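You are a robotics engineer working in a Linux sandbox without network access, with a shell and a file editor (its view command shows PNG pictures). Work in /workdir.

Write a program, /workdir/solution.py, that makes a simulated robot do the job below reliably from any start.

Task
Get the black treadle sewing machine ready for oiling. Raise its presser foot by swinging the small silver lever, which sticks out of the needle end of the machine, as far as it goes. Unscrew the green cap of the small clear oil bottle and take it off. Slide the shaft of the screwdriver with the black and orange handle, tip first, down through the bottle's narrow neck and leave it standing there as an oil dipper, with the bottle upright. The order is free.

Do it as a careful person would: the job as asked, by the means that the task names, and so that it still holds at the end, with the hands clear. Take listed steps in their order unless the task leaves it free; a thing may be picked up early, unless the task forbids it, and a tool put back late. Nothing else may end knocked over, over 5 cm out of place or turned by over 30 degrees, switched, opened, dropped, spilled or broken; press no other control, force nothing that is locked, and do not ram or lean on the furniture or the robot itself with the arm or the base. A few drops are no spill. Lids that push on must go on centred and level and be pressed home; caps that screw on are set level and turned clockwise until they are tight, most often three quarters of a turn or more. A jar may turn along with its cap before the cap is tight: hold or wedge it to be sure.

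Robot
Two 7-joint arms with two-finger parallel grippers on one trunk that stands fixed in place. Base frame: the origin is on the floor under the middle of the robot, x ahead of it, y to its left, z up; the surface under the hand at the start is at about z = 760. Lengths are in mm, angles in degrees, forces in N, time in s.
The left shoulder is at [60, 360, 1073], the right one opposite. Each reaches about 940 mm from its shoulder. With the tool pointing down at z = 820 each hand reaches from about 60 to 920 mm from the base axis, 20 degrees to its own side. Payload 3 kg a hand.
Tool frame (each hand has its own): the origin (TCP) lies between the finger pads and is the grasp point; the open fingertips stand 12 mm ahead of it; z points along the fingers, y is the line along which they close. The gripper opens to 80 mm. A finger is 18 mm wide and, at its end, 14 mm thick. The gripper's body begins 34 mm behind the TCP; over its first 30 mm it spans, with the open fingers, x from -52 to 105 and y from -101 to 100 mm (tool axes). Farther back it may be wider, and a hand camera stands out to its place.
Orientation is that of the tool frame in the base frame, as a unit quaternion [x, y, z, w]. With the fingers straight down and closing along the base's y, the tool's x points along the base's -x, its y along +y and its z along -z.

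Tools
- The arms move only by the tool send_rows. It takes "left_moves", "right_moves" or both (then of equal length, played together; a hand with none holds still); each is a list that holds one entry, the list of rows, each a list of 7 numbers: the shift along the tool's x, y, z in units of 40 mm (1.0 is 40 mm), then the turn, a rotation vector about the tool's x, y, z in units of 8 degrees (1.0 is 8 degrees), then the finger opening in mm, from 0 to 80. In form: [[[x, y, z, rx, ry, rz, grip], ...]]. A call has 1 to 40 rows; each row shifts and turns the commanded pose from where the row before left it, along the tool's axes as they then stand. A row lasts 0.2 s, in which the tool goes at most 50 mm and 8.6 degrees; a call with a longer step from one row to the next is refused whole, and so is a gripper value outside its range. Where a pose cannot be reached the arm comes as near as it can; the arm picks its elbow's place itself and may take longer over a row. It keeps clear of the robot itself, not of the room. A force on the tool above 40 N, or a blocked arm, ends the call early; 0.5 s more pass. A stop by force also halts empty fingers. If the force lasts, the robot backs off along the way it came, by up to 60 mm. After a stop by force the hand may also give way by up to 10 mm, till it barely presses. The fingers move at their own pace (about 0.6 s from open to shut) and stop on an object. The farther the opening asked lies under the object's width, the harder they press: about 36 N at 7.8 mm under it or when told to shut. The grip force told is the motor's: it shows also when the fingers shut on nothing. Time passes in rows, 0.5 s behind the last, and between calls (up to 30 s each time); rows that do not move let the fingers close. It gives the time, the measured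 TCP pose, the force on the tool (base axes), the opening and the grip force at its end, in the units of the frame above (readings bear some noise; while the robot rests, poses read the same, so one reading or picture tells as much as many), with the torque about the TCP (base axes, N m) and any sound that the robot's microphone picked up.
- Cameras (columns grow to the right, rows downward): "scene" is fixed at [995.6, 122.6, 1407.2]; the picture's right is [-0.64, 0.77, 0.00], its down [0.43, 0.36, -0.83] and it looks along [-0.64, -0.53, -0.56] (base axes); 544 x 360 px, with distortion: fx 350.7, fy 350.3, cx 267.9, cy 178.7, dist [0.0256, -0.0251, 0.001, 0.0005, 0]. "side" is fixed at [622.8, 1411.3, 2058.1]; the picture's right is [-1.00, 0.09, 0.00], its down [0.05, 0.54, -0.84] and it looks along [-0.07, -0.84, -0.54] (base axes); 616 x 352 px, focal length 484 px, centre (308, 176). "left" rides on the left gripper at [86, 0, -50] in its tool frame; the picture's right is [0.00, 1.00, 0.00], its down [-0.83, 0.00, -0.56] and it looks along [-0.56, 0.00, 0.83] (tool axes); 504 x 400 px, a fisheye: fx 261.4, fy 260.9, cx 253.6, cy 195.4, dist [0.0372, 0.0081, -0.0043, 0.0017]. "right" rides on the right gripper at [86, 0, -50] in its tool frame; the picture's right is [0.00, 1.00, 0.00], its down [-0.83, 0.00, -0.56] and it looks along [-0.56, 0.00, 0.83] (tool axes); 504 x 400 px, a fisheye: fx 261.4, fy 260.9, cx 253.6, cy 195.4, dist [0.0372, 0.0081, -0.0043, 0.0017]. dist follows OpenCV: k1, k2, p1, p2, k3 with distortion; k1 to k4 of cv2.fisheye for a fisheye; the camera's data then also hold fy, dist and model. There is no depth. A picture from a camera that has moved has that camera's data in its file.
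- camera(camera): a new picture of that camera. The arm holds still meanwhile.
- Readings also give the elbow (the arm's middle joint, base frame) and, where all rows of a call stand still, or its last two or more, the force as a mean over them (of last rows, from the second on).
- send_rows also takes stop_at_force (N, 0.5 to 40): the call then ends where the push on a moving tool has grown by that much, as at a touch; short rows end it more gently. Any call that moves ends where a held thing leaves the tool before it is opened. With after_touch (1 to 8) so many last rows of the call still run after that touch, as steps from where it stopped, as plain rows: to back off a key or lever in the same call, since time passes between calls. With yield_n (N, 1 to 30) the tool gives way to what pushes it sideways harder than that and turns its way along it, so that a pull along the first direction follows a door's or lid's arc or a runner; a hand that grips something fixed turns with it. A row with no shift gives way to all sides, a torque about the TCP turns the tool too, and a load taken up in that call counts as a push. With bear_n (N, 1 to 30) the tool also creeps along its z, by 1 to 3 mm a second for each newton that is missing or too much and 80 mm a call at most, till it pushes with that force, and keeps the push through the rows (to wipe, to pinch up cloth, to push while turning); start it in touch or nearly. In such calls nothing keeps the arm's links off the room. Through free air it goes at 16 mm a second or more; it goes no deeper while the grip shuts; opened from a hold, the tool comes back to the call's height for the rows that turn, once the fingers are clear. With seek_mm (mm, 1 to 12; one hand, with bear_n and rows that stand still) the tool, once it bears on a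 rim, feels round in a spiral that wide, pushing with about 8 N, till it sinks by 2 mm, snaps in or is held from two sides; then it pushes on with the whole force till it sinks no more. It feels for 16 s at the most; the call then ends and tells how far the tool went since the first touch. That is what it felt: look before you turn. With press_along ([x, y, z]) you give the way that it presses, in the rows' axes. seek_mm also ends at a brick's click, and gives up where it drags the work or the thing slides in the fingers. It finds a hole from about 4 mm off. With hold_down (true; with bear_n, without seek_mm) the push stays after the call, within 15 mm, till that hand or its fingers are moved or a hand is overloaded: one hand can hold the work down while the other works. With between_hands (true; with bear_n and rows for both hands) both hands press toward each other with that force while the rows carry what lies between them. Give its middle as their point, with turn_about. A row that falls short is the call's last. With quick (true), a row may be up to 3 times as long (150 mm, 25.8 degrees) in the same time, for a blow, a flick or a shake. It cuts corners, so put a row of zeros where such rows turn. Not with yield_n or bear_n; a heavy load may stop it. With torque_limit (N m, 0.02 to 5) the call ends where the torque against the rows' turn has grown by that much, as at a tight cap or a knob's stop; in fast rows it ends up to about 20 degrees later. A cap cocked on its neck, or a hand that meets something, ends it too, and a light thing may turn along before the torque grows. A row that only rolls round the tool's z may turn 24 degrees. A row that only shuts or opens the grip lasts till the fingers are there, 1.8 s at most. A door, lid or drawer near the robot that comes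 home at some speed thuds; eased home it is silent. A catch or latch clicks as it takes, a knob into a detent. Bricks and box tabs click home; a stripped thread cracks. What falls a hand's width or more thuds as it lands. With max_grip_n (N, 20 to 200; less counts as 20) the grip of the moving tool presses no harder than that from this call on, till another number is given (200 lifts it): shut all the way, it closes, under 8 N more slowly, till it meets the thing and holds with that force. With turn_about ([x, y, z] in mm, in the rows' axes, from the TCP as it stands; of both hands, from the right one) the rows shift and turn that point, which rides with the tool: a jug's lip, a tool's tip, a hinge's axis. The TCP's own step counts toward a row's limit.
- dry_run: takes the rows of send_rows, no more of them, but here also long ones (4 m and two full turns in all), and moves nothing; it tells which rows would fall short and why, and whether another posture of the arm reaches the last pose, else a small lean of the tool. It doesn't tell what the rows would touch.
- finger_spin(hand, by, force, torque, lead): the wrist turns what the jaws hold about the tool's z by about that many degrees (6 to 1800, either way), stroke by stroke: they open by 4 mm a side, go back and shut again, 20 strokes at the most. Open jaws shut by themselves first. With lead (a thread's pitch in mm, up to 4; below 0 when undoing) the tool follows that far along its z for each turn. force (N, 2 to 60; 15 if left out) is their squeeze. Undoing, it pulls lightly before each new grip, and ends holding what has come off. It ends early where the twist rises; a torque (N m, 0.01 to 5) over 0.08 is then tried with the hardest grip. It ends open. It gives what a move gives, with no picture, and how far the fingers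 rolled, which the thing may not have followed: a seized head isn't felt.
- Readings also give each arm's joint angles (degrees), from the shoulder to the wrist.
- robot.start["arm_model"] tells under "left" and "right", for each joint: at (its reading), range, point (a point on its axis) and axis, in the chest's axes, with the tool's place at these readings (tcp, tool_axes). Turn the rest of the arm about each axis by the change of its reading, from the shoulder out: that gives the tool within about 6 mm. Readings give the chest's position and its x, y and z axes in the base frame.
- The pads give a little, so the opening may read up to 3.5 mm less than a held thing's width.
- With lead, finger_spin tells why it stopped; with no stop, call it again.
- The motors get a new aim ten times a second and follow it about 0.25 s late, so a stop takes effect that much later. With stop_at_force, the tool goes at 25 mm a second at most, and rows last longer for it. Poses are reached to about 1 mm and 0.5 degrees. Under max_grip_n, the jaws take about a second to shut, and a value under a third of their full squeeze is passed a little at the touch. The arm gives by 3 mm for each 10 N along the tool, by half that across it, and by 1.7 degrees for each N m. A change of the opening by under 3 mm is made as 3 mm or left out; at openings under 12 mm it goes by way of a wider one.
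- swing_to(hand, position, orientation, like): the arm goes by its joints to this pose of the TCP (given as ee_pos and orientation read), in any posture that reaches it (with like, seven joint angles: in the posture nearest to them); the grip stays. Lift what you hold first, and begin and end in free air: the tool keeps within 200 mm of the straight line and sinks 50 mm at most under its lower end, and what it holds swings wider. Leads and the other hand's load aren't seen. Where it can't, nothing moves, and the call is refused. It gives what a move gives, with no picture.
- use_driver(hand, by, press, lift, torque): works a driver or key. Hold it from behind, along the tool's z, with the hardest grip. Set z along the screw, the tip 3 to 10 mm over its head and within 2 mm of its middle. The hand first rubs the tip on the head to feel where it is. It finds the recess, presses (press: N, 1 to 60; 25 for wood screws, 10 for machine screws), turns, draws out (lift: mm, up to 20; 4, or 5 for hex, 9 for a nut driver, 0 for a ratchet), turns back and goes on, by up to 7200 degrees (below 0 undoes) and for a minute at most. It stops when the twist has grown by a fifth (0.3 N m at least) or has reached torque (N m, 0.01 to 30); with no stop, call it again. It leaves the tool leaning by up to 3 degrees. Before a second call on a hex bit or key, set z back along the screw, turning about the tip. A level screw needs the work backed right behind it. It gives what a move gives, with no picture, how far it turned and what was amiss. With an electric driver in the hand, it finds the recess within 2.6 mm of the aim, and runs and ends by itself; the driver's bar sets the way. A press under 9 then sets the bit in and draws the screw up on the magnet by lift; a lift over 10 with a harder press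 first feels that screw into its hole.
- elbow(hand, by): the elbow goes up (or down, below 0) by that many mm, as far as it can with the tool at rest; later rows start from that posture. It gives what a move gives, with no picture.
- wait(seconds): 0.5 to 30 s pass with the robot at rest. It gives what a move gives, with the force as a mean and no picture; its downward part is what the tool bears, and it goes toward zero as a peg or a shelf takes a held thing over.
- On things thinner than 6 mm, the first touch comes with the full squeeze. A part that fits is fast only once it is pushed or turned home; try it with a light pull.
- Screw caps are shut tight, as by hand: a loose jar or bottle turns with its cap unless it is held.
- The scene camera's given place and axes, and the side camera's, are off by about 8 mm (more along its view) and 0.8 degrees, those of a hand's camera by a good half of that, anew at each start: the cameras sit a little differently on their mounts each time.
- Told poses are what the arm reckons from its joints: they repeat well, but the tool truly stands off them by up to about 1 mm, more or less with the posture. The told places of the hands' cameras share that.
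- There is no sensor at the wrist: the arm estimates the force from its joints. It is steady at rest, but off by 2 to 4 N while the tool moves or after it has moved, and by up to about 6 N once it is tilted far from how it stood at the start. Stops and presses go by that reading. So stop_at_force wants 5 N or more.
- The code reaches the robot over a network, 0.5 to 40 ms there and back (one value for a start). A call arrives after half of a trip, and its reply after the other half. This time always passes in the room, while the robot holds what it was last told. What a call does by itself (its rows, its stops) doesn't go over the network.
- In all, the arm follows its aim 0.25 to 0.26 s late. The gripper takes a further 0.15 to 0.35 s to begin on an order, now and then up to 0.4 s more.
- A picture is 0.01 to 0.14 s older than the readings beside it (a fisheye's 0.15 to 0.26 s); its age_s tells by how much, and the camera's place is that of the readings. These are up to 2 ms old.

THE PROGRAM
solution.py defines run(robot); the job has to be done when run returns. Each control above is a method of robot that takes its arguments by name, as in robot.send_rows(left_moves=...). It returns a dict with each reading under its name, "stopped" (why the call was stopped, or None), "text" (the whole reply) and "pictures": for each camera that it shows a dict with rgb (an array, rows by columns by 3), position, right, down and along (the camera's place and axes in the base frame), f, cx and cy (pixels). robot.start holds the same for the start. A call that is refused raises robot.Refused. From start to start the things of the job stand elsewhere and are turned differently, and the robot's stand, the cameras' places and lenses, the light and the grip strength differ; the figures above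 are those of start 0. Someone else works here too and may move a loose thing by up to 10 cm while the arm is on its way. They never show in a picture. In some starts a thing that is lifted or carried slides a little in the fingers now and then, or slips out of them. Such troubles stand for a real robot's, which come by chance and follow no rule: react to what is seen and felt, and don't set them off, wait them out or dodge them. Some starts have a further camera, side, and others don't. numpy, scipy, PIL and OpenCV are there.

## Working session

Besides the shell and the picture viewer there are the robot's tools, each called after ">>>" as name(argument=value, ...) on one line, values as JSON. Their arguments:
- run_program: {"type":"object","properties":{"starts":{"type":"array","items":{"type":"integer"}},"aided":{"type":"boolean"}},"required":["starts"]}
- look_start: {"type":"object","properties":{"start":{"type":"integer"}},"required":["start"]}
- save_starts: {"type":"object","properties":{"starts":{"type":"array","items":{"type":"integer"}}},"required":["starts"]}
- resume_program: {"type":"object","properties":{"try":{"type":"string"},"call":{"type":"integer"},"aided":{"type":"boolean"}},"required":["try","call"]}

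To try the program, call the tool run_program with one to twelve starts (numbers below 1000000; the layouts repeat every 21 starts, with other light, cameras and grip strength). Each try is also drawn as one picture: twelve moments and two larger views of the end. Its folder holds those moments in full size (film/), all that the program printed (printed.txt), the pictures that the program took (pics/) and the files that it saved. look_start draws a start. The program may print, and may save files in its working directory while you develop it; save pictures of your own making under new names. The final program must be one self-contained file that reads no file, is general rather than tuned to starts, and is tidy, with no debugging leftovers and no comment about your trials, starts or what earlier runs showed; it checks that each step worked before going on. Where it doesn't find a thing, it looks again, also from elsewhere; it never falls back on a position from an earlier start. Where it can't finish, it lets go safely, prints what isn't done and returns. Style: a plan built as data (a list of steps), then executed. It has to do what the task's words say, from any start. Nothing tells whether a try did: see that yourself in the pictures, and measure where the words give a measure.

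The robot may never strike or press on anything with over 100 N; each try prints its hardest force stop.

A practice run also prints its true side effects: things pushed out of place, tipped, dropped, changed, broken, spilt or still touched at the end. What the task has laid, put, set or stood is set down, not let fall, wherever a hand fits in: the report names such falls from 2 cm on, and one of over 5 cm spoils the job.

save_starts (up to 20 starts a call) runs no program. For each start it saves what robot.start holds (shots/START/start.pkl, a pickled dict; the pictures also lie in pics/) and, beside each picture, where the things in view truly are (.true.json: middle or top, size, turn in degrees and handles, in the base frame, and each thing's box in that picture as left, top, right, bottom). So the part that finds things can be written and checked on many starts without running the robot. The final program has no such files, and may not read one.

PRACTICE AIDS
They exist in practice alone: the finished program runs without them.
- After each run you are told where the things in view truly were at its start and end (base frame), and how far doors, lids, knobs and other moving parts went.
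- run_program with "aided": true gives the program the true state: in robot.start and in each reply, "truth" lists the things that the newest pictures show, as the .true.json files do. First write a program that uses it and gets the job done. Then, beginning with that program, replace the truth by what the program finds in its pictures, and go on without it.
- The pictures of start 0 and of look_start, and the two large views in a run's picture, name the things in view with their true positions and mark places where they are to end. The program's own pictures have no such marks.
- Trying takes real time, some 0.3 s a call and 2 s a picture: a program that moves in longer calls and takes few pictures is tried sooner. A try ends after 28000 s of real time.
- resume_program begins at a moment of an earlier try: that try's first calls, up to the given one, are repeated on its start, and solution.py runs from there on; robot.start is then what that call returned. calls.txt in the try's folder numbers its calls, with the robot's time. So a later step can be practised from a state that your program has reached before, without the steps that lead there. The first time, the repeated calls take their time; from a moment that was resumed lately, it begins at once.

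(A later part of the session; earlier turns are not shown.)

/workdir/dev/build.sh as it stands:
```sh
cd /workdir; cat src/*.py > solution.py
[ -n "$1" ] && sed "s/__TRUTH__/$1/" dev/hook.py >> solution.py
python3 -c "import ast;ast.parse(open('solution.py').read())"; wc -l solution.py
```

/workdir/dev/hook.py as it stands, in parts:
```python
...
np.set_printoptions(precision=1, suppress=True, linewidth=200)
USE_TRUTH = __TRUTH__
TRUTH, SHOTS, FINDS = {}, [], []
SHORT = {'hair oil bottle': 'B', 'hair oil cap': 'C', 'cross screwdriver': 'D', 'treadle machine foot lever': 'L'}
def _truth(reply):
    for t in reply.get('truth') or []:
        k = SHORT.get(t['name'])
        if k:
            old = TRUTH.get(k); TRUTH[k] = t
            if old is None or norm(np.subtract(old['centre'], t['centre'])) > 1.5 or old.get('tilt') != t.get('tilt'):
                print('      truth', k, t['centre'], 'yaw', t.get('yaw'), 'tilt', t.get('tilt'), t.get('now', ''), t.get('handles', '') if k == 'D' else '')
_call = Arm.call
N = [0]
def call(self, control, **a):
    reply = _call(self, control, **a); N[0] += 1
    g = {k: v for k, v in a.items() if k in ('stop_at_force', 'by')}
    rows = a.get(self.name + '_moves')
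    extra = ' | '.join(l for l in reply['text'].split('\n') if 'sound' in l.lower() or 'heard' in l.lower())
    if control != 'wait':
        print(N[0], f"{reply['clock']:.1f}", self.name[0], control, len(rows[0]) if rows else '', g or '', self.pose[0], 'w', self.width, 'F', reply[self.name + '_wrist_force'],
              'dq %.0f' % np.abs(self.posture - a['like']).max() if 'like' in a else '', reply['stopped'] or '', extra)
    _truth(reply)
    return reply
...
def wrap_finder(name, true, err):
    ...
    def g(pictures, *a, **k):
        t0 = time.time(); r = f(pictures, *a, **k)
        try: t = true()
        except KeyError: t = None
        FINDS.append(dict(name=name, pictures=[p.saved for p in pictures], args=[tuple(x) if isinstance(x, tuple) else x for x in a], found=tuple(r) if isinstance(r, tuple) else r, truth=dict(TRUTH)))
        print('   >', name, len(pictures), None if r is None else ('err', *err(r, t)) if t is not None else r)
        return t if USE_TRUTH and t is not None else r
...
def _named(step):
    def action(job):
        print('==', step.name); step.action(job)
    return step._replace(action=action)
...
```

```bash
cd /workdir && cat src/60_robot.py src/80_run.py
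```

```text
# ---------------------------------------------------------------------------------------------
# Driving the robot
# ---------------------------------------------------------------------------------------------

class Arm(Kinematics):
    """One arm of the robot: what it reads, what it was last told and what it holds."""

    def __init__(self, name, robot, readings):
        super().__init__(name, robot.start)
        self.robot, self.readings = robot, readings
        self.target = self.pose
        self.opening = OPEN
        self.lens = None
        self.rest = self.posture
        self.resting = True
        self.holds, self.load = None, NO_LOAD
        self.claims = []                # postures ahead, which the other arm has to leave free

    @property
    def pose(self):
        return (np.array(self.readings[self.name + "_ee_pos"], float),
                Rotation.from_quat(self.readings[self.name + "_orientation"]).as_matrix())

    @property
    def posture(self):
        return np.array(self.readings[self.name + "_joint angles"], float)

    @property
    def width(self):
        return self.readings[self.name + "_width"]

    def body(self, posture):
        """Centres and radii of all the balls of the arm, its hand and its load."""
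        centres, p, r = self.balls(np.array([posture, *self.claims]))
        hand = np.vstack([HAND_BALLS, finger_balls(self.opening), self.load])
        return (np.concatenate([centres, carried(hand, p, r)], 1).reshape(-1, 3),
                np.tile(np.concatenate([ARM_BALLS[:, 4], hand[:, 3]]), len(p)))

    def call(self, control, **arguments):
        try:
            reply = getattr(self.robot, control)(**arguments)
        except self.robot.Refused as refusal:
            raise Setback(f"{control} was refused: {refusal}") from refusal
        self.readings.update(reply)
        return reply

    def send(self, rows, **guards):
        return self.call("send_rows", **{self.name + "_moves": [rows]}, **guards)["stopped"]

    def move(self, way, mm=25.0, degrees=7.0, **guards):
        """Goes straight from pose to pose in rows of this length; tells what stopped it, if any."""
        p, r = (part[0] for part in subdivide([[self.target, *way]], mm, degrees))
        rows = np.column_stack([np.einsum("nji,nj->ni", r[:-1], np.diff(p, axis=0)) / 40,
                                twist(r[:-1], r[1:]) / 8, np.full(len(p) - 1, self.opening)])
        for first in range(0, len(rows), 40):
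            stopped = self.send(rows[first:first + 40].tolist(), **guards)
            if stopped:
                self.target = self.pose
                return stopped
        self.target = way[-1]
        return None

    def glide(self, way, **pace):
        """A move through free air, which has to arrive."""
        for _ in range(2):
            stopped = self.move(way, **pace)
            if stopped:
                raise Setback(f"the {self.name} arm was stopped: {stopped}")
            p, r = self.pose
            if norm(p - way[-1][0]) < 2 and norm(twist(r, way[-1][1])) < 1:
                return
            self.target, way = self.pose, way[-1:]
        raise Setback(f"the {self.name} arm fell short of its aim")

    def shifted(self, shift):
        return self.target[0] + shift, self.target[1]

    def jaws(self, opening, force=200):
        self.opening = opening
        self.send([[0.0] * 6 + [float(opening)]] * 3, max_grip_n=force)

    def swing(self, posture):
        (p,), (r,) = self.tool(posture[None])
        stopped = self.call("swing_to", hand=self.name, position=p.tolist(), like=posture.tolist(),
                            orientation=Rotation.from_matrix(r).as_quat().tolist())["stopped"]
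        self.target = self.pose if stopped else (p, r)
        if stopped:
            raise Setback(f"the {self.name} arm was stopped: {stopped}")

    def picture(self):
        """A new picture, once the arm has stood still for longer than a picture's age."""
        self.call("wait", seconds=0.5)
        data = self.call("camera", camera=self.name)["pictures"][self.name]
        return Picture(data, self.pose, LENS if self.lens is None else self.lens)


# A way that an arm can go, its postures from end to end, and which of the offered ways it is.
Choice = namedtuple("Choice", "arm way postures merit index")


class Job:
    """The two arms, and what is known of the work place and of the work."""

    def __init__(self, robot):
        readings = dict(robot.start)
        self.arms = [Arm(name, robot, readings) for name in ("left", "right")]
        self.start_pictures = robot.start["pictures"]
        self.rng = np.random.default_rng(0)
        self.overview = []              # the pictures that the machine was found in
        self.machine = None
        self.bottle = None              # the middle of its foot
        self.bottle_home = None         # where it belongs, while it stands elsewhere
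        self.cap = None                 # where it lies on the table
        self.driver = None              # where it lies on the table
        self.grip = None                # the screwdriver in the frame of the tool that holds it
        self.lever_down = self.uncapped = self.dipped = self.checked = False

    def other(self, arm):
        return self.arms[self.arms[0] is arm]

    def holder_of(self, thing):
        return next((arm for arm in self.arms if arm.holds == thing), None)

    def supposing(self, **places):
        """The job as it would be with things in other places."""
        job = copy(self)
        vars(job).update(places)
        return job

    def solids(self):
        solids = [solid._replace(centre=in_base(self.machine, solid.centre), yaw=self.machine.yaw)
                  for solid in KEEP_OUT] + ROBOT_STAND
        if self.bottle is not None:
            solids += [column("bottle", self.bottle, BOTTLE_RADIUS + 1, TABLE, 870),
                       column("neck", self.bottle, CAP_RADIUS + 1, 870, 916)]
        if self.dipped:
            solids.append(column("dipper", self.bottle, 24, NECK_LEVEL, NECK_LEVEL + 108))
        if self.cap is not None:
            solids.append(column("cap", self.cap, CAP_RADIUS + 3, TABLE, TABLE + 15))
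        if self.driver is not None:
            collar, direction = self.driver
            solids += [Solid("driver", collar + direction * along, np.array([half, 0]), radius, TABLE,
                             high, bearing(direction))
                       for along, half, radius, high in ((-51, 35, 18, 793), (51, 51, 4, 778))]
        return solids

    def space(self, arm, opening=None, load=None, touch=(), without=(), other=None):
        """An idle other arm counts as being at rest, since it goes there before this one moves."""
        partner = self.other(arm)
        if other is None:
            other = partner.posture if partner.holds or partner.resting else partner.rest
        return Space(arm, [solid for solid in self.solids() if solid.name not in without],
                     partner.body(other), arm.opening if opening is None else opening,
                     arm.load if load is None else load, touch)

    def choices(self, arm, ways, costs=None, start=None, gap=NEAR_GAP, **space):
        """The best posture for each of the ways that the arm can follow, the best way first."""
        best = {}
        for index, postures, merit in self.space(arm, **space).options(ways, arm.posture, costs, start, gap):
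            best.setdefault(index, Choice(arm, ways[index], postures, merit, index))
        return list(best.values())

    def swing_to(self, arm, posture, **space):
        """Takes the arm to a posture by a free route; tells whether there was one."""
        route = self.space(arm, **space).route(arm.posture, posture, self.rng)
        if route is None:
            return False
        arm.resting = False
        for first, last in zip(route, route[1:]):
            for step in np.linspace(first, last, int(np.abs(last - first).max() / 50) + 2)[1:]:
                arm.swing(step)
        return True

    def send_to_rest(self, arm):
        """Takes the arm to its rest; if the other one is idle and in the way, that goes first."""
        partner = self.other(arm)
        if not arm.resting and not self.swing_to(arm, arm.rest, other=partner.posture):
            if partner.holds or partner.resting or not self.swing_to(partner, partner.rest, other=arm.posture):
                raise Setback(f"the {arm.name} arm has no free way to its rest")
            partner.resting = True
            self.send_to_rest(arm)
        arm.resting = True

    def travel(self, choices, purpose):
        """Takes an arm to the start of the best choice that can be got to, and returns that one."""
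        for choice in sorted(choices, key=lambda choice: -choice.merit)[:6]:
            partner = self.other(choice.arm)
            if not partner.holds:
                self.send_to_rest(partner)
            if self.swing_to(choice.arm, choice.postures[0]):
                return choice
        raise Setback(f"no arm has a free way to {purpose}")

    def check_way(self, arm, way, **space):
        """Makes sure that the arm can go this way from the posture that it truly has."""
        free = self.space(arm, other=self.other(arm).posture, **space)
        if not free.options([[arm.target, *way]], start=arm.posture, gap=-4, leeway=4):
            raise Setback(f"the {arm.name} arm's way is not free")

    def views(self, arm, sights, distance, steepness, unlike=()):
        """Choices of poses from which the arm's camera has a clear view of the sights."""
        sights = np.reshape(sights, (-1, 3))
        middle = sights.mean(0)
        blinds = [solid for solid in self.solids()
                  if solid_gaps([solid], sights[None], np.full(len(sights), 12.0)).min() > 0]
        partner = self.other(arm)
        centres, radii = partner.body(partner.posture if partner.holds else partner.rest)
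        ways, costs = [], []
        for azimuth, dip, farther in product(range(-120, 121, 20), steepness, (0, 70, 170)):
            along = aim(self.machine.yaw + azimuth, dip)[:, 2]
            eye = middle - along * (distance + farther)
            lines = np.linspace(sights + unit(eye - sights) * 25, eye, 14).reshape(1, -1, 3)
            width = np.full(lines.shape[1], 6.0)
            if min(solid_gaps(blinds, lines, width).min(),
                   ball_gap(lines, width, centres[None], radii)[0]) < 0:
                continue
            likeness = max([abs(along @ unit(middle - seen)) for seen in unlike], default=0)
            for roll in (0, 90, 180, 270):
                r = aim(self.machine.yaw + azimuth, dip, roll) @ LENS[1].T
                ways.append([(eye - r @ LENS[0], r)])
                costs.append(farther / 5 + 120 * likeness ** 4)
        return self.choices(arm, ways, costs, gap=FREE_GAP) if ways else []

    def look(self, sights, distance=240, steepness=(45, 65), unlike=()):
        """A picture of the sights by a free hand, from another direction than those given."""
        free = [arm for arm in self.arms if not arm.holds]
        choices = [choice._replace(merit=choice.merit - 10 * arm.resting)
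                   for arm in free for choice in self.views(arm, sights, distance, steepness, unlike)]
        return self.travel(choices, "a good view").arm.picture()

    def seek(self, name, find, pictures=(), near=None):
        """What `find` finds in the pictures at hand or else in new ones, taken from changing sides."""
        found, eyes = find(pictures) if pictures else None, []
        spots = list(in_base(self.machine, [(-170, y, 800) for y in (260, 40, 400, 150)]))
        for spot in spots if near is None else [near, near, *spots]:
            if found is not None:
                break
            picture = self.look(spot, 300, unlike=eyes[-2:])
            found = find([picture])
            eyes.append(picture.eye)
        if found is None:
            raise Setback(f"the {name} is not to be seen")
        return found


# ---------------------------------------------------------------------------------------------
# The plan and its execution
# ---------------------------------------------------------------------------------------------

# A step is taken when it is not done, the steps that it needs are, and it has tries left.
Step = namedtuple("Step", "name action done needs tries")

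PLAN = [
    Step("find the sewing machine", survey, lambda job: job.machine, [], 2),
    Step("find the bottle and the screwdriver", find_things,
         lambda job: job.bottle is not None and (job.driver or job.grip), ["find the sewing machine"], 2),
    Step("raise the presser foot", swing_lever, lambda job: job.lever_down, ["find the sewing machine"], 3),
    Step("hold the bottle", hold_bottle, lambda job: job.holder_of("bottle") or job.uncapped,
         ["find the bottle and the screwdriver"], 6),
    Step("unscrew the cap", unscrew_cap, lambda job: job.uncapped, ["hold the bottle"], 4),
    Step("lay the cap down", lay_cap_down, lambda job: job.uncapped and not job.holder_of("cap"),
         ["unscrew the cap"], 3),
    Step("let go of the bottle", release_bottle, lambda job: not job.holder_of("bottle"),
         ["lay the cap down"], 3),
    Step("leave the bottle in its place", return_bottle, lambda job: job.bottle_home is None,
         ["lay the cap down", "let go of the bottle"], 5),
    Step("pick up the screwdriver", pick_driver, lambda job: job.holder_of("screwdriver") or job.dipped,
         ["lay the cap down", "let go of the bottle"], 8),
    Step("slide the screwdriver into the bottle", dip_driver, lambda job: job.dipped,
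         ["pick up the screwdriver"], 6),
    Step("check the dipper", check_dipper, lambda job: job.checked,
         ["slide the screwdriver into the bottle"], 3),
    Step("clear the hands", clear_hands, lambda job: all(arm.resting for arm in job.arms),
         ["find the sewing machine"], 3),
]


def run(robot):
    job = Job(robot)
    tries = {step.name: step.tries for step in PLAN}
    while True:
        done = {step.name for step in PLAN if step.done(job)}
        step = next((step for step in PLAN if step.name not in done and done.issuperset(step.needs)
                     and tries[step.name]), None)
        if step is None:
            break
        tries[step.name] -= 1
        try:
            step.action(job)
        except Setback as setback:
            print(f"{step.name}: {setback}")
    undone = [step.name for step in PLAN if step.name not in done]
    print("Not done: " + "; ".join(undone) if undone else "The machine is ready for oiling.")
```

```bash
cd /workdir && cat src/70_steps.py
```

```text
# ---------------------------------------------------------------------------------------------
# The steps: the machine
# ---------------------------------------------------------------------------------------------

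LEVER_PIVOT = np.array([25.0, 160.0, 874.0])    # in the machine's frame, level with the push
LEVER_PADDLE = np.array([-63.0, 0.0, 19.0])     # from there to the top of the paddle, when it is up
LEVER_SWING = 50.0
FINGER_END = np.array([9.0, 7.0])               # half the sides of a fingertip


def rest_posture(job, arm):
    """A posture at the arm's own side, well away from the work."""
    work = in_base(job.machine, (-150, 150, 900))
    ways = [[(np.array([x, y * np.sign(arm.shoulder[1]), z]), aim(azimuth, 90))]
            for x, y, z, azimuth in product((100, 220, 340), (380, 520, 660), (1120, 1220), (135, 180, 225))]
    costs = [-min(norm(way[0][0] - work), 560) / 4 for way in ways]
    choices = job.choices(arm, ways, costs, gap=40)
    return choices[0].postures[0] if choices else arm.posture


def survey(job):
    """Calibrates the hand cameras and finds the machine; the hands turn to look again."""
    shots = [[(job.start_pictures.pop(arm.name), arm.pose)] if arm.name in job.start_pictures else []
             for arm in job.arms]
    for angle in (0, 35, -70, 35):
        for arm, taken in zip(job.arms, shots):
            if angle or not taken:
                arm.glide([(arm.target[0], arm.target[1] @ turn(UP, angle))])
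                taken.append((arm.call("camera", camera=arm.name)["pictures"][arm.name], arm.pose))
            arm.lens = find_lens([Picture(*shot, LENS) for shot in taken], arm.width)
        if any(arm.lens is None for arm in job.arms):
            continue
        job.overview = [Picture(*shot, arm.lens) for arm, taken in zip(job.arms, shots) for shot in taken]
        job.machine = find_machine(job.overview)
        if job.machine is not None:
            for arm in job.arms:
                arm.rest, arm.resting = rest_posture(job, arm), False
            job.bottle = locate_bottle(job, job.overview)
            job.driver = find_lying_driver(job.overview, job.machine)
            return
    raise Setback("the sewing machine is not to be seen")


def lever_pose(machine, rotation, finger, angle):
    """The pose at which the leading corner of an open finger touches the paddle at this angle."""
    swing = turn(UP, machine.yaw) @ turn(-Y, angle)
    corner = np.append(FINGER_END * np.tanh(-5 * swing[:, 2] @ rotation[:, :2]), FINGERTIP)
    corner[1] += finger * (OPEN / 2 + FINGER_END[1])
    return in_base(machine, LEVER_PIVOT) + swing @ LEVER_PADDLE - rotation @ corner, rotation


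def lever_way(machine, rotation, finger):
    push = [lever_pose(machine, rotation, finger, angle) for angle in (-12, 5, 24, 42, LEVER_SWING, 57)]
    return [(push[0][0] - rotation[:, 2] * 35, rotation), *push]


def lever_choices(job):
    ways = [lever_way(job.machine, aim(job.machine.yaw + azimuth, pitch, roll), finger)
            for azimuth, pitch, roll, finger
            in product(range(-90, 11, 10), range(10, 51, 10), range(0, 360, 15), (1, -1))]
    return [choice for arm in job.arms for choice in job.choices(arm, ways, gap=2, touch=["lever"])]


def swing_lever(job):
    """Pushes the lever down along its arc until its stop is felt."""
    picture = job.look(in_base(job.machine, [(-80, 165, 770), (-80, 60, 770), (20, 175, 770)]), 250,
                       (40, 55))
    job.machine = find_machine([picture], job.machine) or job.machine
    choices = lever_choices(job)
    if not choices:
        make_room(job, lever_choices)
    choice = job.travel(choices or lever_choices(job), "the lever")
    arm, (standoff, above, *push) = choice.arm, choice.way
    job.check_way(arm, [above, *push], touch=["lever"])
    arm.glide([above], mm=12)
    stopped = arm.move(push[:3], mm=5) or arm.move(push[3:], mm=1.5, stop_at_force=12)
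    job.lever_down = bool(stopped) and norm(arm.pose[0] - push[3][0]) < 7
    nearest = np.argmin([norm(pose[0] - arm.pose[0]) for pose in push])
    arm.move([*push[:nearest][::-1], above, standoff], mm=12)
    if not job.lever_down:
        raise Setback("the lever's stop was not felt where it should be")


# ---------------------------------------------------------------------------------------------
# The steps: the bottle and its cap
# ---------------------------------------------------------------------------------------------

HOLD_LEVEL, CAP_GRIP_LEVEL = 820.0, 911.0
BOTTLE_FORCE, CAP_FORCE = 30, 30
THREAD_PITCH, THREAD_TURN, STROKE = 3.0, 420.0, 60.0
CAP_OPENING = 56.0
CAP_BALLS = np.array([[0, 0, 3, 18.0]])
BOTTLE = ["bottle", "neck"]


def locate_bottle(job, pictures):
    """The foot of the bottle: by the cap while that is on, else by the oil; or None."""
    if not job.uncapped:
        cap = find_cap(pictures, job.machine)
        return None if cap is None else at_height(cap, TABLE)
    places = table_lattice(job.machine, 6, TABLE)
    others = [solid for solid in job.solids() if solid.name not in ["table", "dipper", *BOTTLE]]
    clear = solid_gaps(others, places[None] + UP * 5, np.full(len(places), 15.0))[0].min(1) > 0
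    return find_oil(pictures, places[clear & (norm(places - job.bottle) < 130)])


def find_bottle(job, pictures=()):
    near = None if job.bottle is None else job.bottle + UP * 90
    job.bottle = job.seek("bottle", lambda pictures: locate_bottle(job, pictures), pictures, near)


def find_things(job):
    """Finds what the first pictures did not show, so that the arms keep clear of it."""
    if job.bottle is None:
        find_bottle(job)
    if job.driver is None:
        find_driver(job)


def hold_way(foot, rotation):
    grip = at_height(foot, HOLD_LEVEL) + UP * 25 * rotation[2, 2] + UP * 2
    back = -unit(at_height(rotation[:, 2], 0))
    return [(grip + back * 105 + UP * 60, rotation), (grip + back * 62 + UP * 10, rotation), (grip, rotation)]


def hold_choices(job):
    ways = [hold_way(job.bottle, aim(job.machine.yaw + azimuth, pitch))
            for azimuth, pitch in product(range(-110, 111, 10), (3, 8))]
    return [choice for arm in job.arms for choice in job.choices(arm, ways, opening=OPEN, without=BOTTLE)]


def spin_way(foot, azimuth):
    grip = at_height(foot, CAP_GRIP_LEVEL)
    return [(grip + UP * 80, aim(azimuth, 90)), (grip, aim(azimuth, 90)),
            (grip + UP, aim(azimuth + STROKE, 90))]


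def spin_choices(job, arm, holder_posture):
    ways = [spin_way(job.bottle, job.machine.yaw + azimuth) for azimuth in range(0, 360, 15)]
    return job.choices(arm, ways, opening=CAP_OPENING, without=BOTTLE, other=holder_posture)


def partnered_holds(job):
    """The ways to hold the bottle that leave the other hand a way to turn the cap."""
    pairs = [(hold, spin_choices(job, job.other(hold.arm), hold.postures[-1])) for hold in hold_choices(job)]
    return [hold._replace(merit=min(hold.merit, spins[0].merit) + (hold.merit + spins[0].merit) / 4)
            for hold, spins in pairs if spins]


def grasp_bottle(job, choices):
    """Takes the bottle by its body, after a last look at it; returns the arm."""
    choice = job.travel(choices, "the bottle")
    arm, rotation, expected = choice.arm, choice.way[0][1], job.bottle
    arm.jaws(OPEN)
    find_bottle(job, [arm.picture()])
    if norm(job.bottle - expected) > 15 or norm(arm.pose[0] - choice.way[0][0]) > 5:
        raise Setback("the bottle is not where it was")
    way = hold_way(job.bottle, rotation)
    job.check_way(arm, way, without=BOTTLE)
    arm.glide(way[:2])
    if not arm.move(way[2:], mm=5, stop_at_force=9):
        arm.jaws(0, BOTTLE_FORCE)
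        if abs(arm.width - 2 * BOTTLE_RADIUS) < 5:
            arm.holds = "bottle"
            return arm
    arm.jaws(OPEN)
    arm.move(way[1::-1])
    raise Setback("the bottle did not come between the fingers")


def let_go_of_bottle(job, arm):
    arm.jaws(OPEN)
    arm.holds = None
    arm.glide(hold_way(job.bottle, arm.target[1])[1::-1], mm=15)


def carry_way(foot, goal, rotation):
    """From the grip on the bottle just above the table to the goal, and away from there."""
    start, end = hold_way(foot, rotation), hold_way(goal, rotation)
    return [start[2], *((grip[2][0] + UP * 12, rotation) for grip in (start, end)), *end[::-1]]


def carrying_holds(job, holds, goal):
    """Those ways to hold the bottle from which it can be carried to the goal."""
    kept = []
    for hold in holds:
        p, r = hold.way[-1]
        load = np.array([[*(at_height(job.bottle, z) - p) @ r, 27] for z in (790, 830, 885)])
        carries = job.choices(hold.arm, [carry_way(job.bottle, goal, r)], start=hold.postures[-1],
                              opening=OPEN, load=load, without=BOTTLE, touch=["table"])
        kept += [hold._replace(merit=min(hold.merit, carry.merit)) for carry in carries]
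    return kept


def carry_bottle(job, holds, goal):
    arm = grasp_bottle(job, holds)
    grip, *over, down = carry_way(job.bottle, goal, arm.target[1])[:4]
    if not arm.move(over, mm=10):
        arm.move([down], mm=3)
    kept = abs(arm.width - 2 * BOTTLE_RADIUS) < 5 and norm(arm.pose[0] - down[0]) < 5
    job.bottle = goal + at_height(arm.pose[0] - down[0], 0)
    let_go_of_bottle(job, arm)
    if not kept:
        raise Setback("the bottle did not stay in the hand")


def make_room(job, choices_of):
    """Stands the bottle at the nearest place where there are good choices for the work at hand."""
    places = table_lattice(job.machine, 35, TABLE)
    places = places[on_free_table(job, places, 40, BOTTLE) & (norm(places - job.bottle) > 25)]
    holds = hold_choices(job)
    for place in places[np.argsort(norm(places - job.bottle))][:40]:
        carrying = carrying_holds(job, holds, place)
        if carrying and any(choice.merit > 40 for choice in choices_of(job.supposing(bottle=place))):
            home = job.bottle if job.bottle_home is None else job.bottle_home
            carry_bottle(job, carrying, place)
            job.bottle_home = home
            return
    raise Setback("there is no better place for the bottle")


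def hold_bottle(job):
    """Holds the bottle so that the other hand can get at the cap."""
    holds = partnered_holds(job)
    if not holds:
        make_room(job, partnered_holds)
    grasp_bottle(job, holds or partnered_holds(job))


def unscrew_cap(job):
    """Turns the cap stroke by stroke, and lifts it once it has come off its thread."""
    holder = job.holder_of("bottle")
    arm = job.other(holder)
    choice = job.travel(spin_choices(job, arm, holder.posture), "the cap")
    arm.jaws(CAP_OPENING)
    foot = locate_bottle(job, [arm.picture()])
    if foot is not None and norm(foot - job.bottle) < 12:
        job.bottle = foot
    above, grip, turned = [(at_height(job.bottle, p[2]), r) for p, r in choice.way]
    job.check_way(arm, [above, grip, turned], without=BOTTLE)
    arm.glide([above, (grip[0] + UP * 25, grip[1])])
    if not arm.move([grip], mm=4, stop_at_force=9):
        for stroke in range(1, 19):
            arm.call("finger_spin", hand=arm.name, by=-STROKE, force=CAP_FORCE, lead=-THREAD_PITCH,
                     torque=1.5)
            arm.target, arm.opening = arm.pose, CAP_OPENING
            level = grip[0] + UP * THREAD_PITCH * min(stroke * STROKE / 360, 1)
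            arm.glide([(level, grip[1])], degrees=8)
            if stroke * STROKE >= THREAD_TURN and lift_cap(arm):
                job.uncapped = True
                arm.holds, arm.load = "cap", CAP_BALLS
                return
    arm.move([above])
    raise Setback("the cap did not come off")


def lift_cap(arm):
    """Pulls lightly; a cap that is still on its thread is let go again."""
    seat = arm.target
    arm.jaws(0, CAP_FORCE)
    if not arm.move([arm.shifted(UP * 14)], mm=2, stop_at_force=9) and abs(arm.width - 33) < 5:
        return True
    arm.jaws(CAP_OPENING)
    arm.glide([seat])
    return False


def on_free_table(job, places, radius, without=()):
    """Which of the places on the table have this much room around them."""
    solids = [solid._replace(low=TABLE) for solid in job.solids()
              if solid.name not in ["table", "wall", "laundry", *without]]
    local = (places - job.machine.origin) @ turn(UP, job.machine.yaw)
    low, high = np.transpose(TABLE_TOP)
    return ((solid_gaps(solids, places[None] + UP * 3, np.full(len(places), radius))[0].min(1) > 0)
            & (local[:, :2] > low + radius).all(1) & (local[:, :2] < high - radius).all(1))


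def lay_cap_down(job):
    """Lays the cap on the table, away from the bottle and the screwdriver."""
    arm = job.holder_of("cap")
    arm.glide([(at_height(arm.target[0], max(arm.target[0][2], 950)), arm.target[1])])
    places = table_lattice(job.machine, 30, TABLE)
    places = places[on_free_table(job, places, 45)]
    home = job.bottle if job.bottle_home is None else job.bottle_home
    in_the_way = [Solid("", (home + job.bottle) / 2, np.array([norm(home - job.bottle) / 2, 0]), 25,
                        TABLE, 800, bearing(home - job.bottle))]
    in_the_way += [solid for solid in job.solids() if solid.name == "driver"]
    room = solid_gaps(in_the_way, places[None] + UP * 3, np.zeros(len(places)))[0].min(1)
    places, room = places[room > 45], room[room > 45]
    ways, costs = [], []
    for (place, free), angle in product(zip(places, room), range(-150, 181, 30)):
        r = turn(UP, angle) @ arm.target[1]
        ways.append([(at_height(place, arm.target[0][2]), r), (place + UP * 22, r), (place + UP * 12, r)])
        costs.append(norm(place - job.bottle) / 12 + abs(angle) / 12 - min(free, 110) / 3)
    space = dict(opening=CAP_OPENING, touch=["table"])
    straight = job.choices(arm, [[arm.target, *way] for way in ways], costs, arm.posture, **space)
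    way = straight[0].way[1:] if straight else job.travel(job.choices(arm, ways, costs, **space),
                                                          "a place for the cap").way
    arm.glide(way[:2])
    arm.move([arm.shifted(-UP * 13)], mm=1.5, stop_at_force=7)
    job.cap = at_height(way[2][0], TABLE)
    arm.jaws(CAP_OPENING)
    arm.holds, arm.load = None, NO_LOAD
    arm.glide(way[:1])


def release_bottle(job):
    arm = job.holder_of("bottle")
    job.send_to_rest(job.other(arm))
    let_go_of_bottle(job, arm)


def return_bottle(job):
    carry_bottle(job, carrying_holds(job, hold_choices(job), job.bottle_home), job.bottle_home)
    job.bottle_home = None


# ---------------------------------------------------------------------------------------------
# The steps: the screwdriver
# ---------------------------------------------------------------------------------------------

DRIVER_OPENING = 56.0
TIP_CLEARANCE = 22.0            # of the tip over the neck, while it is lined up
# Grips: where along the screwdriver, how the fingers lean toward the tip, which end the camera is on.
HANDLE_GRIPS = list(product((-62, -50, -38), range(-30, 31, 10), (1, -1)))
COLLAR_GRIPS = list(product((-14,), range(-40, 31, 10), (1, -1)))
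DRIVER_SIGHTS = (-94, -13, 95)  # along the screwdriver: its butt, its collar and its tip


def find_driver(job, pictures=()):
    near = None if job.driver is None else job.driver.collar
    job.driver = job.seek("screwdriver", lambda pictures: find_lying_driver(pictures, job.machine),
                          pictures, near)


def driver_balls(grip):
    return np.array([[*grip.collar + grip.direction * along, radius] for along, radius in
                     ((-86, 17), (-60, 17), (-35, 16), (-12, 15), (15, 7), (35, 8), (55, 9), (75, 10),
                      (95, 11))])


def pick_way(driver, along, lean, side):
    """From above onto the handle, and up again."""
    flat = unit(at_height(driver.direction, 0))
    rotation = axes(flat * np.sin(np.radians(lean)) - UP * np.cos(np.radians(lean)), flat * side)
    grip = driver.collar + driver.direction * along + UP * 2
    return [(grip - rotation[:, 2] * 110, rotation), (grip - rotation[:, 2] * 35, rotation),
            (grip, rotation), (grip - rotation[:, 2] * 30 + UP * 30, rotation)]


def grip_of(driver, pose):
    return Driver((driver.collar - pose[0]) @ pose[1], driver.direction @ pose[1])


def held_driver(grip, pose):
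    return Driver(pose[0] + pose[1] @ grip.collar, pose[1] @ grip.direction)


def dip_way(foot, grip, azimuth):
    """Tip over the neck, collar on the neck, and away from the handle."""
    rotation = axes(-UP, heading(azimuth)) @ axes(grip.direction, UP).T
    seated = at_height(foot, NECK_LEVEL) - rotation @ grip.collar
    return [(p, rotation) for p in (seated + UP * (SHAFT + TIP_CLEARANCE), seated,
                                    seated - unit(at_height(rotation[:, 2], 0)) * 70)]


def dip_choices(job, arm, grip, start=None, lead=()):
    """Ways into the bottle; with `start`, straight on from that posture and the poses of `lead`."""
    space = dict(opening=OPEN, load=driver_balls(grip), touch=BOTTLE, without=["driver"])
    ways = [dip_way(job.bottle, grip, job.machine.yaw + azimuth) for azimuth in range(-135, 136, 15)]
    if start is not None:
        ways = [[lead, (at_height(lead[0], way[0][0][2]), way[0][1]), *way] for way in ways]
    return job.choices(arm, ways, start=start, **space)


def pick_choices(job, grips):
    ways = [pick_way(job.driver, *grip) for grip in grips]
    costs = [abs(along + 56) / 3 + abs(lean - 5) / 3 for along, lean, side in grips]
    return [pick for arm in job.arms for pick in job.choices(
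        arm, ways, costs, opening=DRIVER_OPENING, touch=["table", "bed"], without=["driver"])[:10]]


def dipping_picks(job):
    """The ways to take the screwdriver with which it can be brought into the bottle."""
    picks = []
    for pick in pick_choices(job, HANDLE_GRIPS):
        grip = grip_of(job.driver, pick.way[2])
        straight = dip_choices(job, pick.arm, grip, pick.postures[-1], pick.way[-1])
        dips = straight or dip_choices(job, pick.arm, grip)
        if dips:
            picks.append(pick._replace(merit=min(pick.merit, dips[0].merit) + 20 * bool(straight)))
    return picks


def grasp_driver(job, choices, grips):
    """Closes the fingers on the screwdriver, after a last look at it; returns the arm."""
    choice = job.travel(choices, "the screwdriver")
    arm, expected = choice.arm, job.driver
    arm.jaws(OPEN)
    find_driver(job, [arm.picture()])
    if (norm(job.driver.collar - expected.collar) > 20 or job.driver.direction @ expected.direction < 0.98
            or norm(arm.pose[0] - choice.way[0][0]) > 5):
        raise Setback("the screwdriver is not where it was")
    way = pick_way(job.driver, *grips[choice.index])
    arm.opening = DRIVER_OPENING
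    job.check_way(arm, way, touch=["table", "bed"], without=["driver"])
    arm.glide(way[:2])
    arm.move(way[2:3], mm=5, stop_at_force=9)
    arm.jaws(0)
    if abs(arm.width - 29) > 7:
        arm.jaws(DRIVER_OPENING)
        arm.move(way[:1])
        raise Setback("the screwdriver did not come between the fingers")
    return arm


def shift_way(grip_pose, shift):
    p, r = grip_pose
    return [(p + step, r) for step in (0, UP * 8, shift + UP * 8, shift, shift - r[:, 2] * 80)]


def shift_driver(job):
    """Lays the screwdriver at the nearest place from which it can be taken into the bottle."""
    grips = HANDLE_GRIPS + COLLAR_GRIPS
    picks = pick_choices(job, grips)
    shifts = lattice((35, 35, 0), (5, 5, 0))
    for shift in shifts[np.argsort(norm(shifts))][1:]:
        there = job.driver._replace(collar=job.driver.collar + shift)
        handle = np.array([at_height(there.collar + there.direction * along, TABLE) for along in (-85, -50, 0)])
        if not on_free_table(job, handle, 24, ["driver"]).all():
            continue
        able = [pick for pick in picks if job.choices(
            pick.arm, [shift_way(pick.way[2], shift)], opening=DRIVER_OPENING, touch=["table", "bed"],
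            load=driver_balls(grip_of(job.driver, pick.way[2])), without=["driver"],
            start=pick.postures[norm(pick.arm.tool(pick.postures)[0] - pick.way[2][0]).argmin()])]
        if able and any(pick.merit > 40 for pick in dipping_picks(job.supposing(driver=there))):
            arm = grasp_driver(job, able, grips)
            *carry, away = shift_way(arm.target, shift)[1:]
            arm.move(carry, mm=10)
            arm.jaws(DRIVER_OPENING)
            job.driver = job.driver._replace(collar=job.driver.collar + shift)
            arm.glide([away])
            return
    raise Setback("there is no better place for the screwdriver")


def pick_driver(job):
    """Takes the screwdriver by its handle, with an arm and a grip that can bring it into the bottle."""
    picks = dipping_picks(job)
    if not picks:
        shift_driver(job)
    arm = grasp_driver(job, picks or dipping_picks(job), HANDLE_GRIPS)
    job.grip, job.driver = grip_of(job.driver, arm.pose), None
    arm.holds, arm.load = "screwdriver", driver_balls(job.grip)
    arm.glide([arm.shifted(UP * 30 - arm.target[1][:, 2] * 30)], mm=10)


def dip_driver(job):
    """Brings the tip over the neck, lines it up by the other hand's camera, and slides it in."""
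    arm = job.holder_of("screwdriver")
    job.send_to_rest(job.other(arm))
    straight = dip_choices(job, arm, job.grip, arm.posture, arm.target)
    choice = straight[0] if straight else job.travel(dip_choices(job, arm, job.grip), "the bottle's neck")
    arm.glide(choice.way[-4:-2])
    azimuth = bearing(arm.target[1] @ axes(job.grip.direction, UP)[:, 0])
    held = held_driver(job.grip, arm.pose)
    sights = [held.collar + held.direction * along for along in DRIVER_SIGHTS] + [job.bottle + UP * 50]
    pictures, arm.claims = [], list(choice.postures[-8::2])
    try:
        for _ in range(2):
            pictures.append(job.look(sights, 280, (10, 25, 40), [picture.eye for picture in pictures]))
    finally:
        arm.claims = []
    seen = find_raised_driver(pictures, held)
    if seen is None:
        raise Setback("the screwdriver is not to be seen in the hand")
    job.grip = grip_of(seen, arm.pose)
    above, seated, away = dip_way(job.bottle, job.grip, azimuth)
    job.check_way(arm, [above, seated, away], touch=BOTTLE)
    arm.glide([above], mm=10, degrees=3)
    stopped = arm.move([(seated[0] + UP * 12, seated[1])], mm=5, stop_at_force=8)
    stopped = stopped or arm.move([(seated[0] - UP * 6, seated[1])], mm=1.2, stop_at_force=7)
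    if arm.pose[0][2] - seated[0][2] > 14:
        arm.move([above])
        raise Setback("the screwdriver did not go into the neck")
    arm.jaws(OPEN)
    arm.holds, arm.load, job.dipped = None, NO_LOAD, True
    arm.glide([away], mm=12)


def check_dipper(job):
    """Makes sure by eye that the screwdriver stands in the bottle."""
    standing = Driver(at_height(job.bottle, NECK_LEVEL), -UP)
    seen = find_raised_driver([arm.picture() for arm in job.arms], standing)
    job.checked = seen is not None and norm(seen.collar - standing.collar) < 15
    if not job.checked:
        raise Setback("the screwdriver does not stand in the bottle")


def clear_hands(job):
    for arm in sorted(job.arms, key=lambda arm: -norm(arm.posture - arm.rest)):
        job.send_to_rest(arm)
```

```bash
cd /workdir && python3 - <<'E'
s=open('dev/hook.py').read()
s=s.replace("USE_TRUTH = __TRUTH__\n","""USE_TRUTH = __TRUTH__
_print = print
_LOG = open('log.txt', 'w')
def log(*a):
    _print(*a, file=_LOG, flush=True)
def print(*a):
    log('!!', *a); _print(*a)
""")
s=s.replace("print('      truth'","log('      truth'").replace("print(N[0], f\"{reply['clock']:.1f}\"","log(N[0], f\"{self.readings['clock']:.1f}\"").replace("reply[self.name + '_wrist_force']","np.array(self.readings[self.name + '_wrist_force'])").replace("reply['stopped'] or ''","reply.get('stopped') or ''").replace("print('   >'","log('   >'").replace("print('==',","log('==',")
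s=s.replace("reply['text'].split","reply.get('text', '').split")
open('dev/hook.py','w').write(s)
E
sh dev/build.sh True; grep -n "print\|log(" dev/hook.py | cut -c1-120
```

```text
1547 solution.py
5:np.set_printoptions(precision=1, suppress=True, linewidth=200)
7:_print = print
9:def log(*a):
10:    _print(*a, file=_LOG, flush=True)
11:def print(*a):
12:    log('!!', *a); _print(*a)
21:                log('      truth', k, t['centre'], 'yaw', t.get('yaw'), 'tilt', t.get('tilt'), t.get('now', ''), t.ge
30:        log(N[0], f"{self.readings['clock']:.1f}", self.name[0], control, len(rows[0]) if rows else '', g or '', self
52:        log('   >', name, len(pictures), None if r is None else ('err', *err(r, t)) if t is not None else r)
62:        log('==', step.name); step.action(job)
```

>>> run_program(starts=[2], aided=true)

```text
start 2: the program ran to its end; ended at 240 s after 109 calls; force stops 0; side effects: screwdriver is still touched; picture: runs/012_start2/film.png
truly, at the start (base frame, mm): treadle machine foot lever middle [815.0, -148.0, 885.0], turned to 0.0 degrees (shut 0.0, open 50.0); hair oil bottle middle [666.0, -186.0, 835.0], turned 40.0 degrees; cross screwdriver middle [726.0, 14.0, 775.0], turned 89.0 degrees; thread cop middle [654.0, -446.0, 921.0], turned -90.0 degrees; thread cop middle [609.0, -468.0, 921.0], turned -90.0 degrees; hair oil cap middle [666.0, -186.0, 908.0], turned 40.0 degrees; thread cop middle [650.0, -496.0, 921.0], turned -90.0 degrees; thread cop middle [610.0, -463.0, 876.0], turned -90.0 degrees; thread cop middle [658.0, -448.0, 876.0], turned -90.0 degrees; tall plastic jar middle [638.0, -470.0, 887.0], turned -90.0 degrees; thread cop middle [646.0, -498.0, 876.0], turned -90.0 degrees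; thread cop middle [611.0, -459.0, 831.0], turned -90.0 degrees; thread cop middle [661.0, -452.0, 831.0], turned -90.0 degrees; thread cop middle [642.0, -498.0, 831.0], turned -90.0 degrees; treadle machine hand wheel middle [845.0, -501.0, 919.0], turned to 0.0 degrees (shut 0.0, open 360.0); treadle machine needle bar middle [830.0, -185.0, 881.0], slid to 0.0 (shut 0.0, open 28.0)
truly, at the end (base frame, mm): treadle machine foot lever middle [823.0, -148.0, 847.0], turned to 50.0 degrees (shut 0.0, open 50.0); hair oil bottle middle [665.0, -185.0, 835.0], turned 39.0 degrees; cross screwdriver middle [375.0, -695.0, 1217.0], turned -45.0 degrees; yellow leggings middle [614.0, 870.0, 1415.0], its own corners [[505.0, 893.0, 849.0], [790.0, 830.0, 931.0], [900.0, 811.0, 1507.0], [323.0, 950.0, 1331.0]], 5% lying open; thread cop middle [609.0, -468.0, 921.0], turned -90.0 degrees
truly, parts that move: treadle machine foot lever turns from 0 (shut) to 50 (open) degrees: 0 at the start, 0 to 50 on the way, 50 at the end; treadle machine hand wheel turns from 0 (shut) to 360 (open) degrees: 0 at the start, 0 to 0 on the way, 0 at the end; treadle machine needle bar slides from 0 (shut) to 28 (open) mm: 0 at the start, 0 to 0 on the way, 0 at the end; treadle machine presser foot slides from 0 (shut) to 12 (open) mm: 0 at the start, 0 to 11.5 on the way, 11.5 at the end; treadle machine stitch dial turns from 0 (shut) to 140 (open) degrees: 0 at the start, 0 to 0 on the way, 0 at the end
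slide the screwdriver into the bottle: the screwdriver did not go into the neck
slide the screwdriver into the bottle: the screwdriver did not go into the neck
slide the screwdriver into the bottle: no arm has a free way to a good view
slide the screwdriver into the bottle: no arm has a free way to a good view
slide the screwdriver into the bottle: no arm has a free way to a good view
slide the screwdriver into the bottle: no arm has a free way to a good view
Not done: slide the screwdriver into the bottle; check the dipper
```

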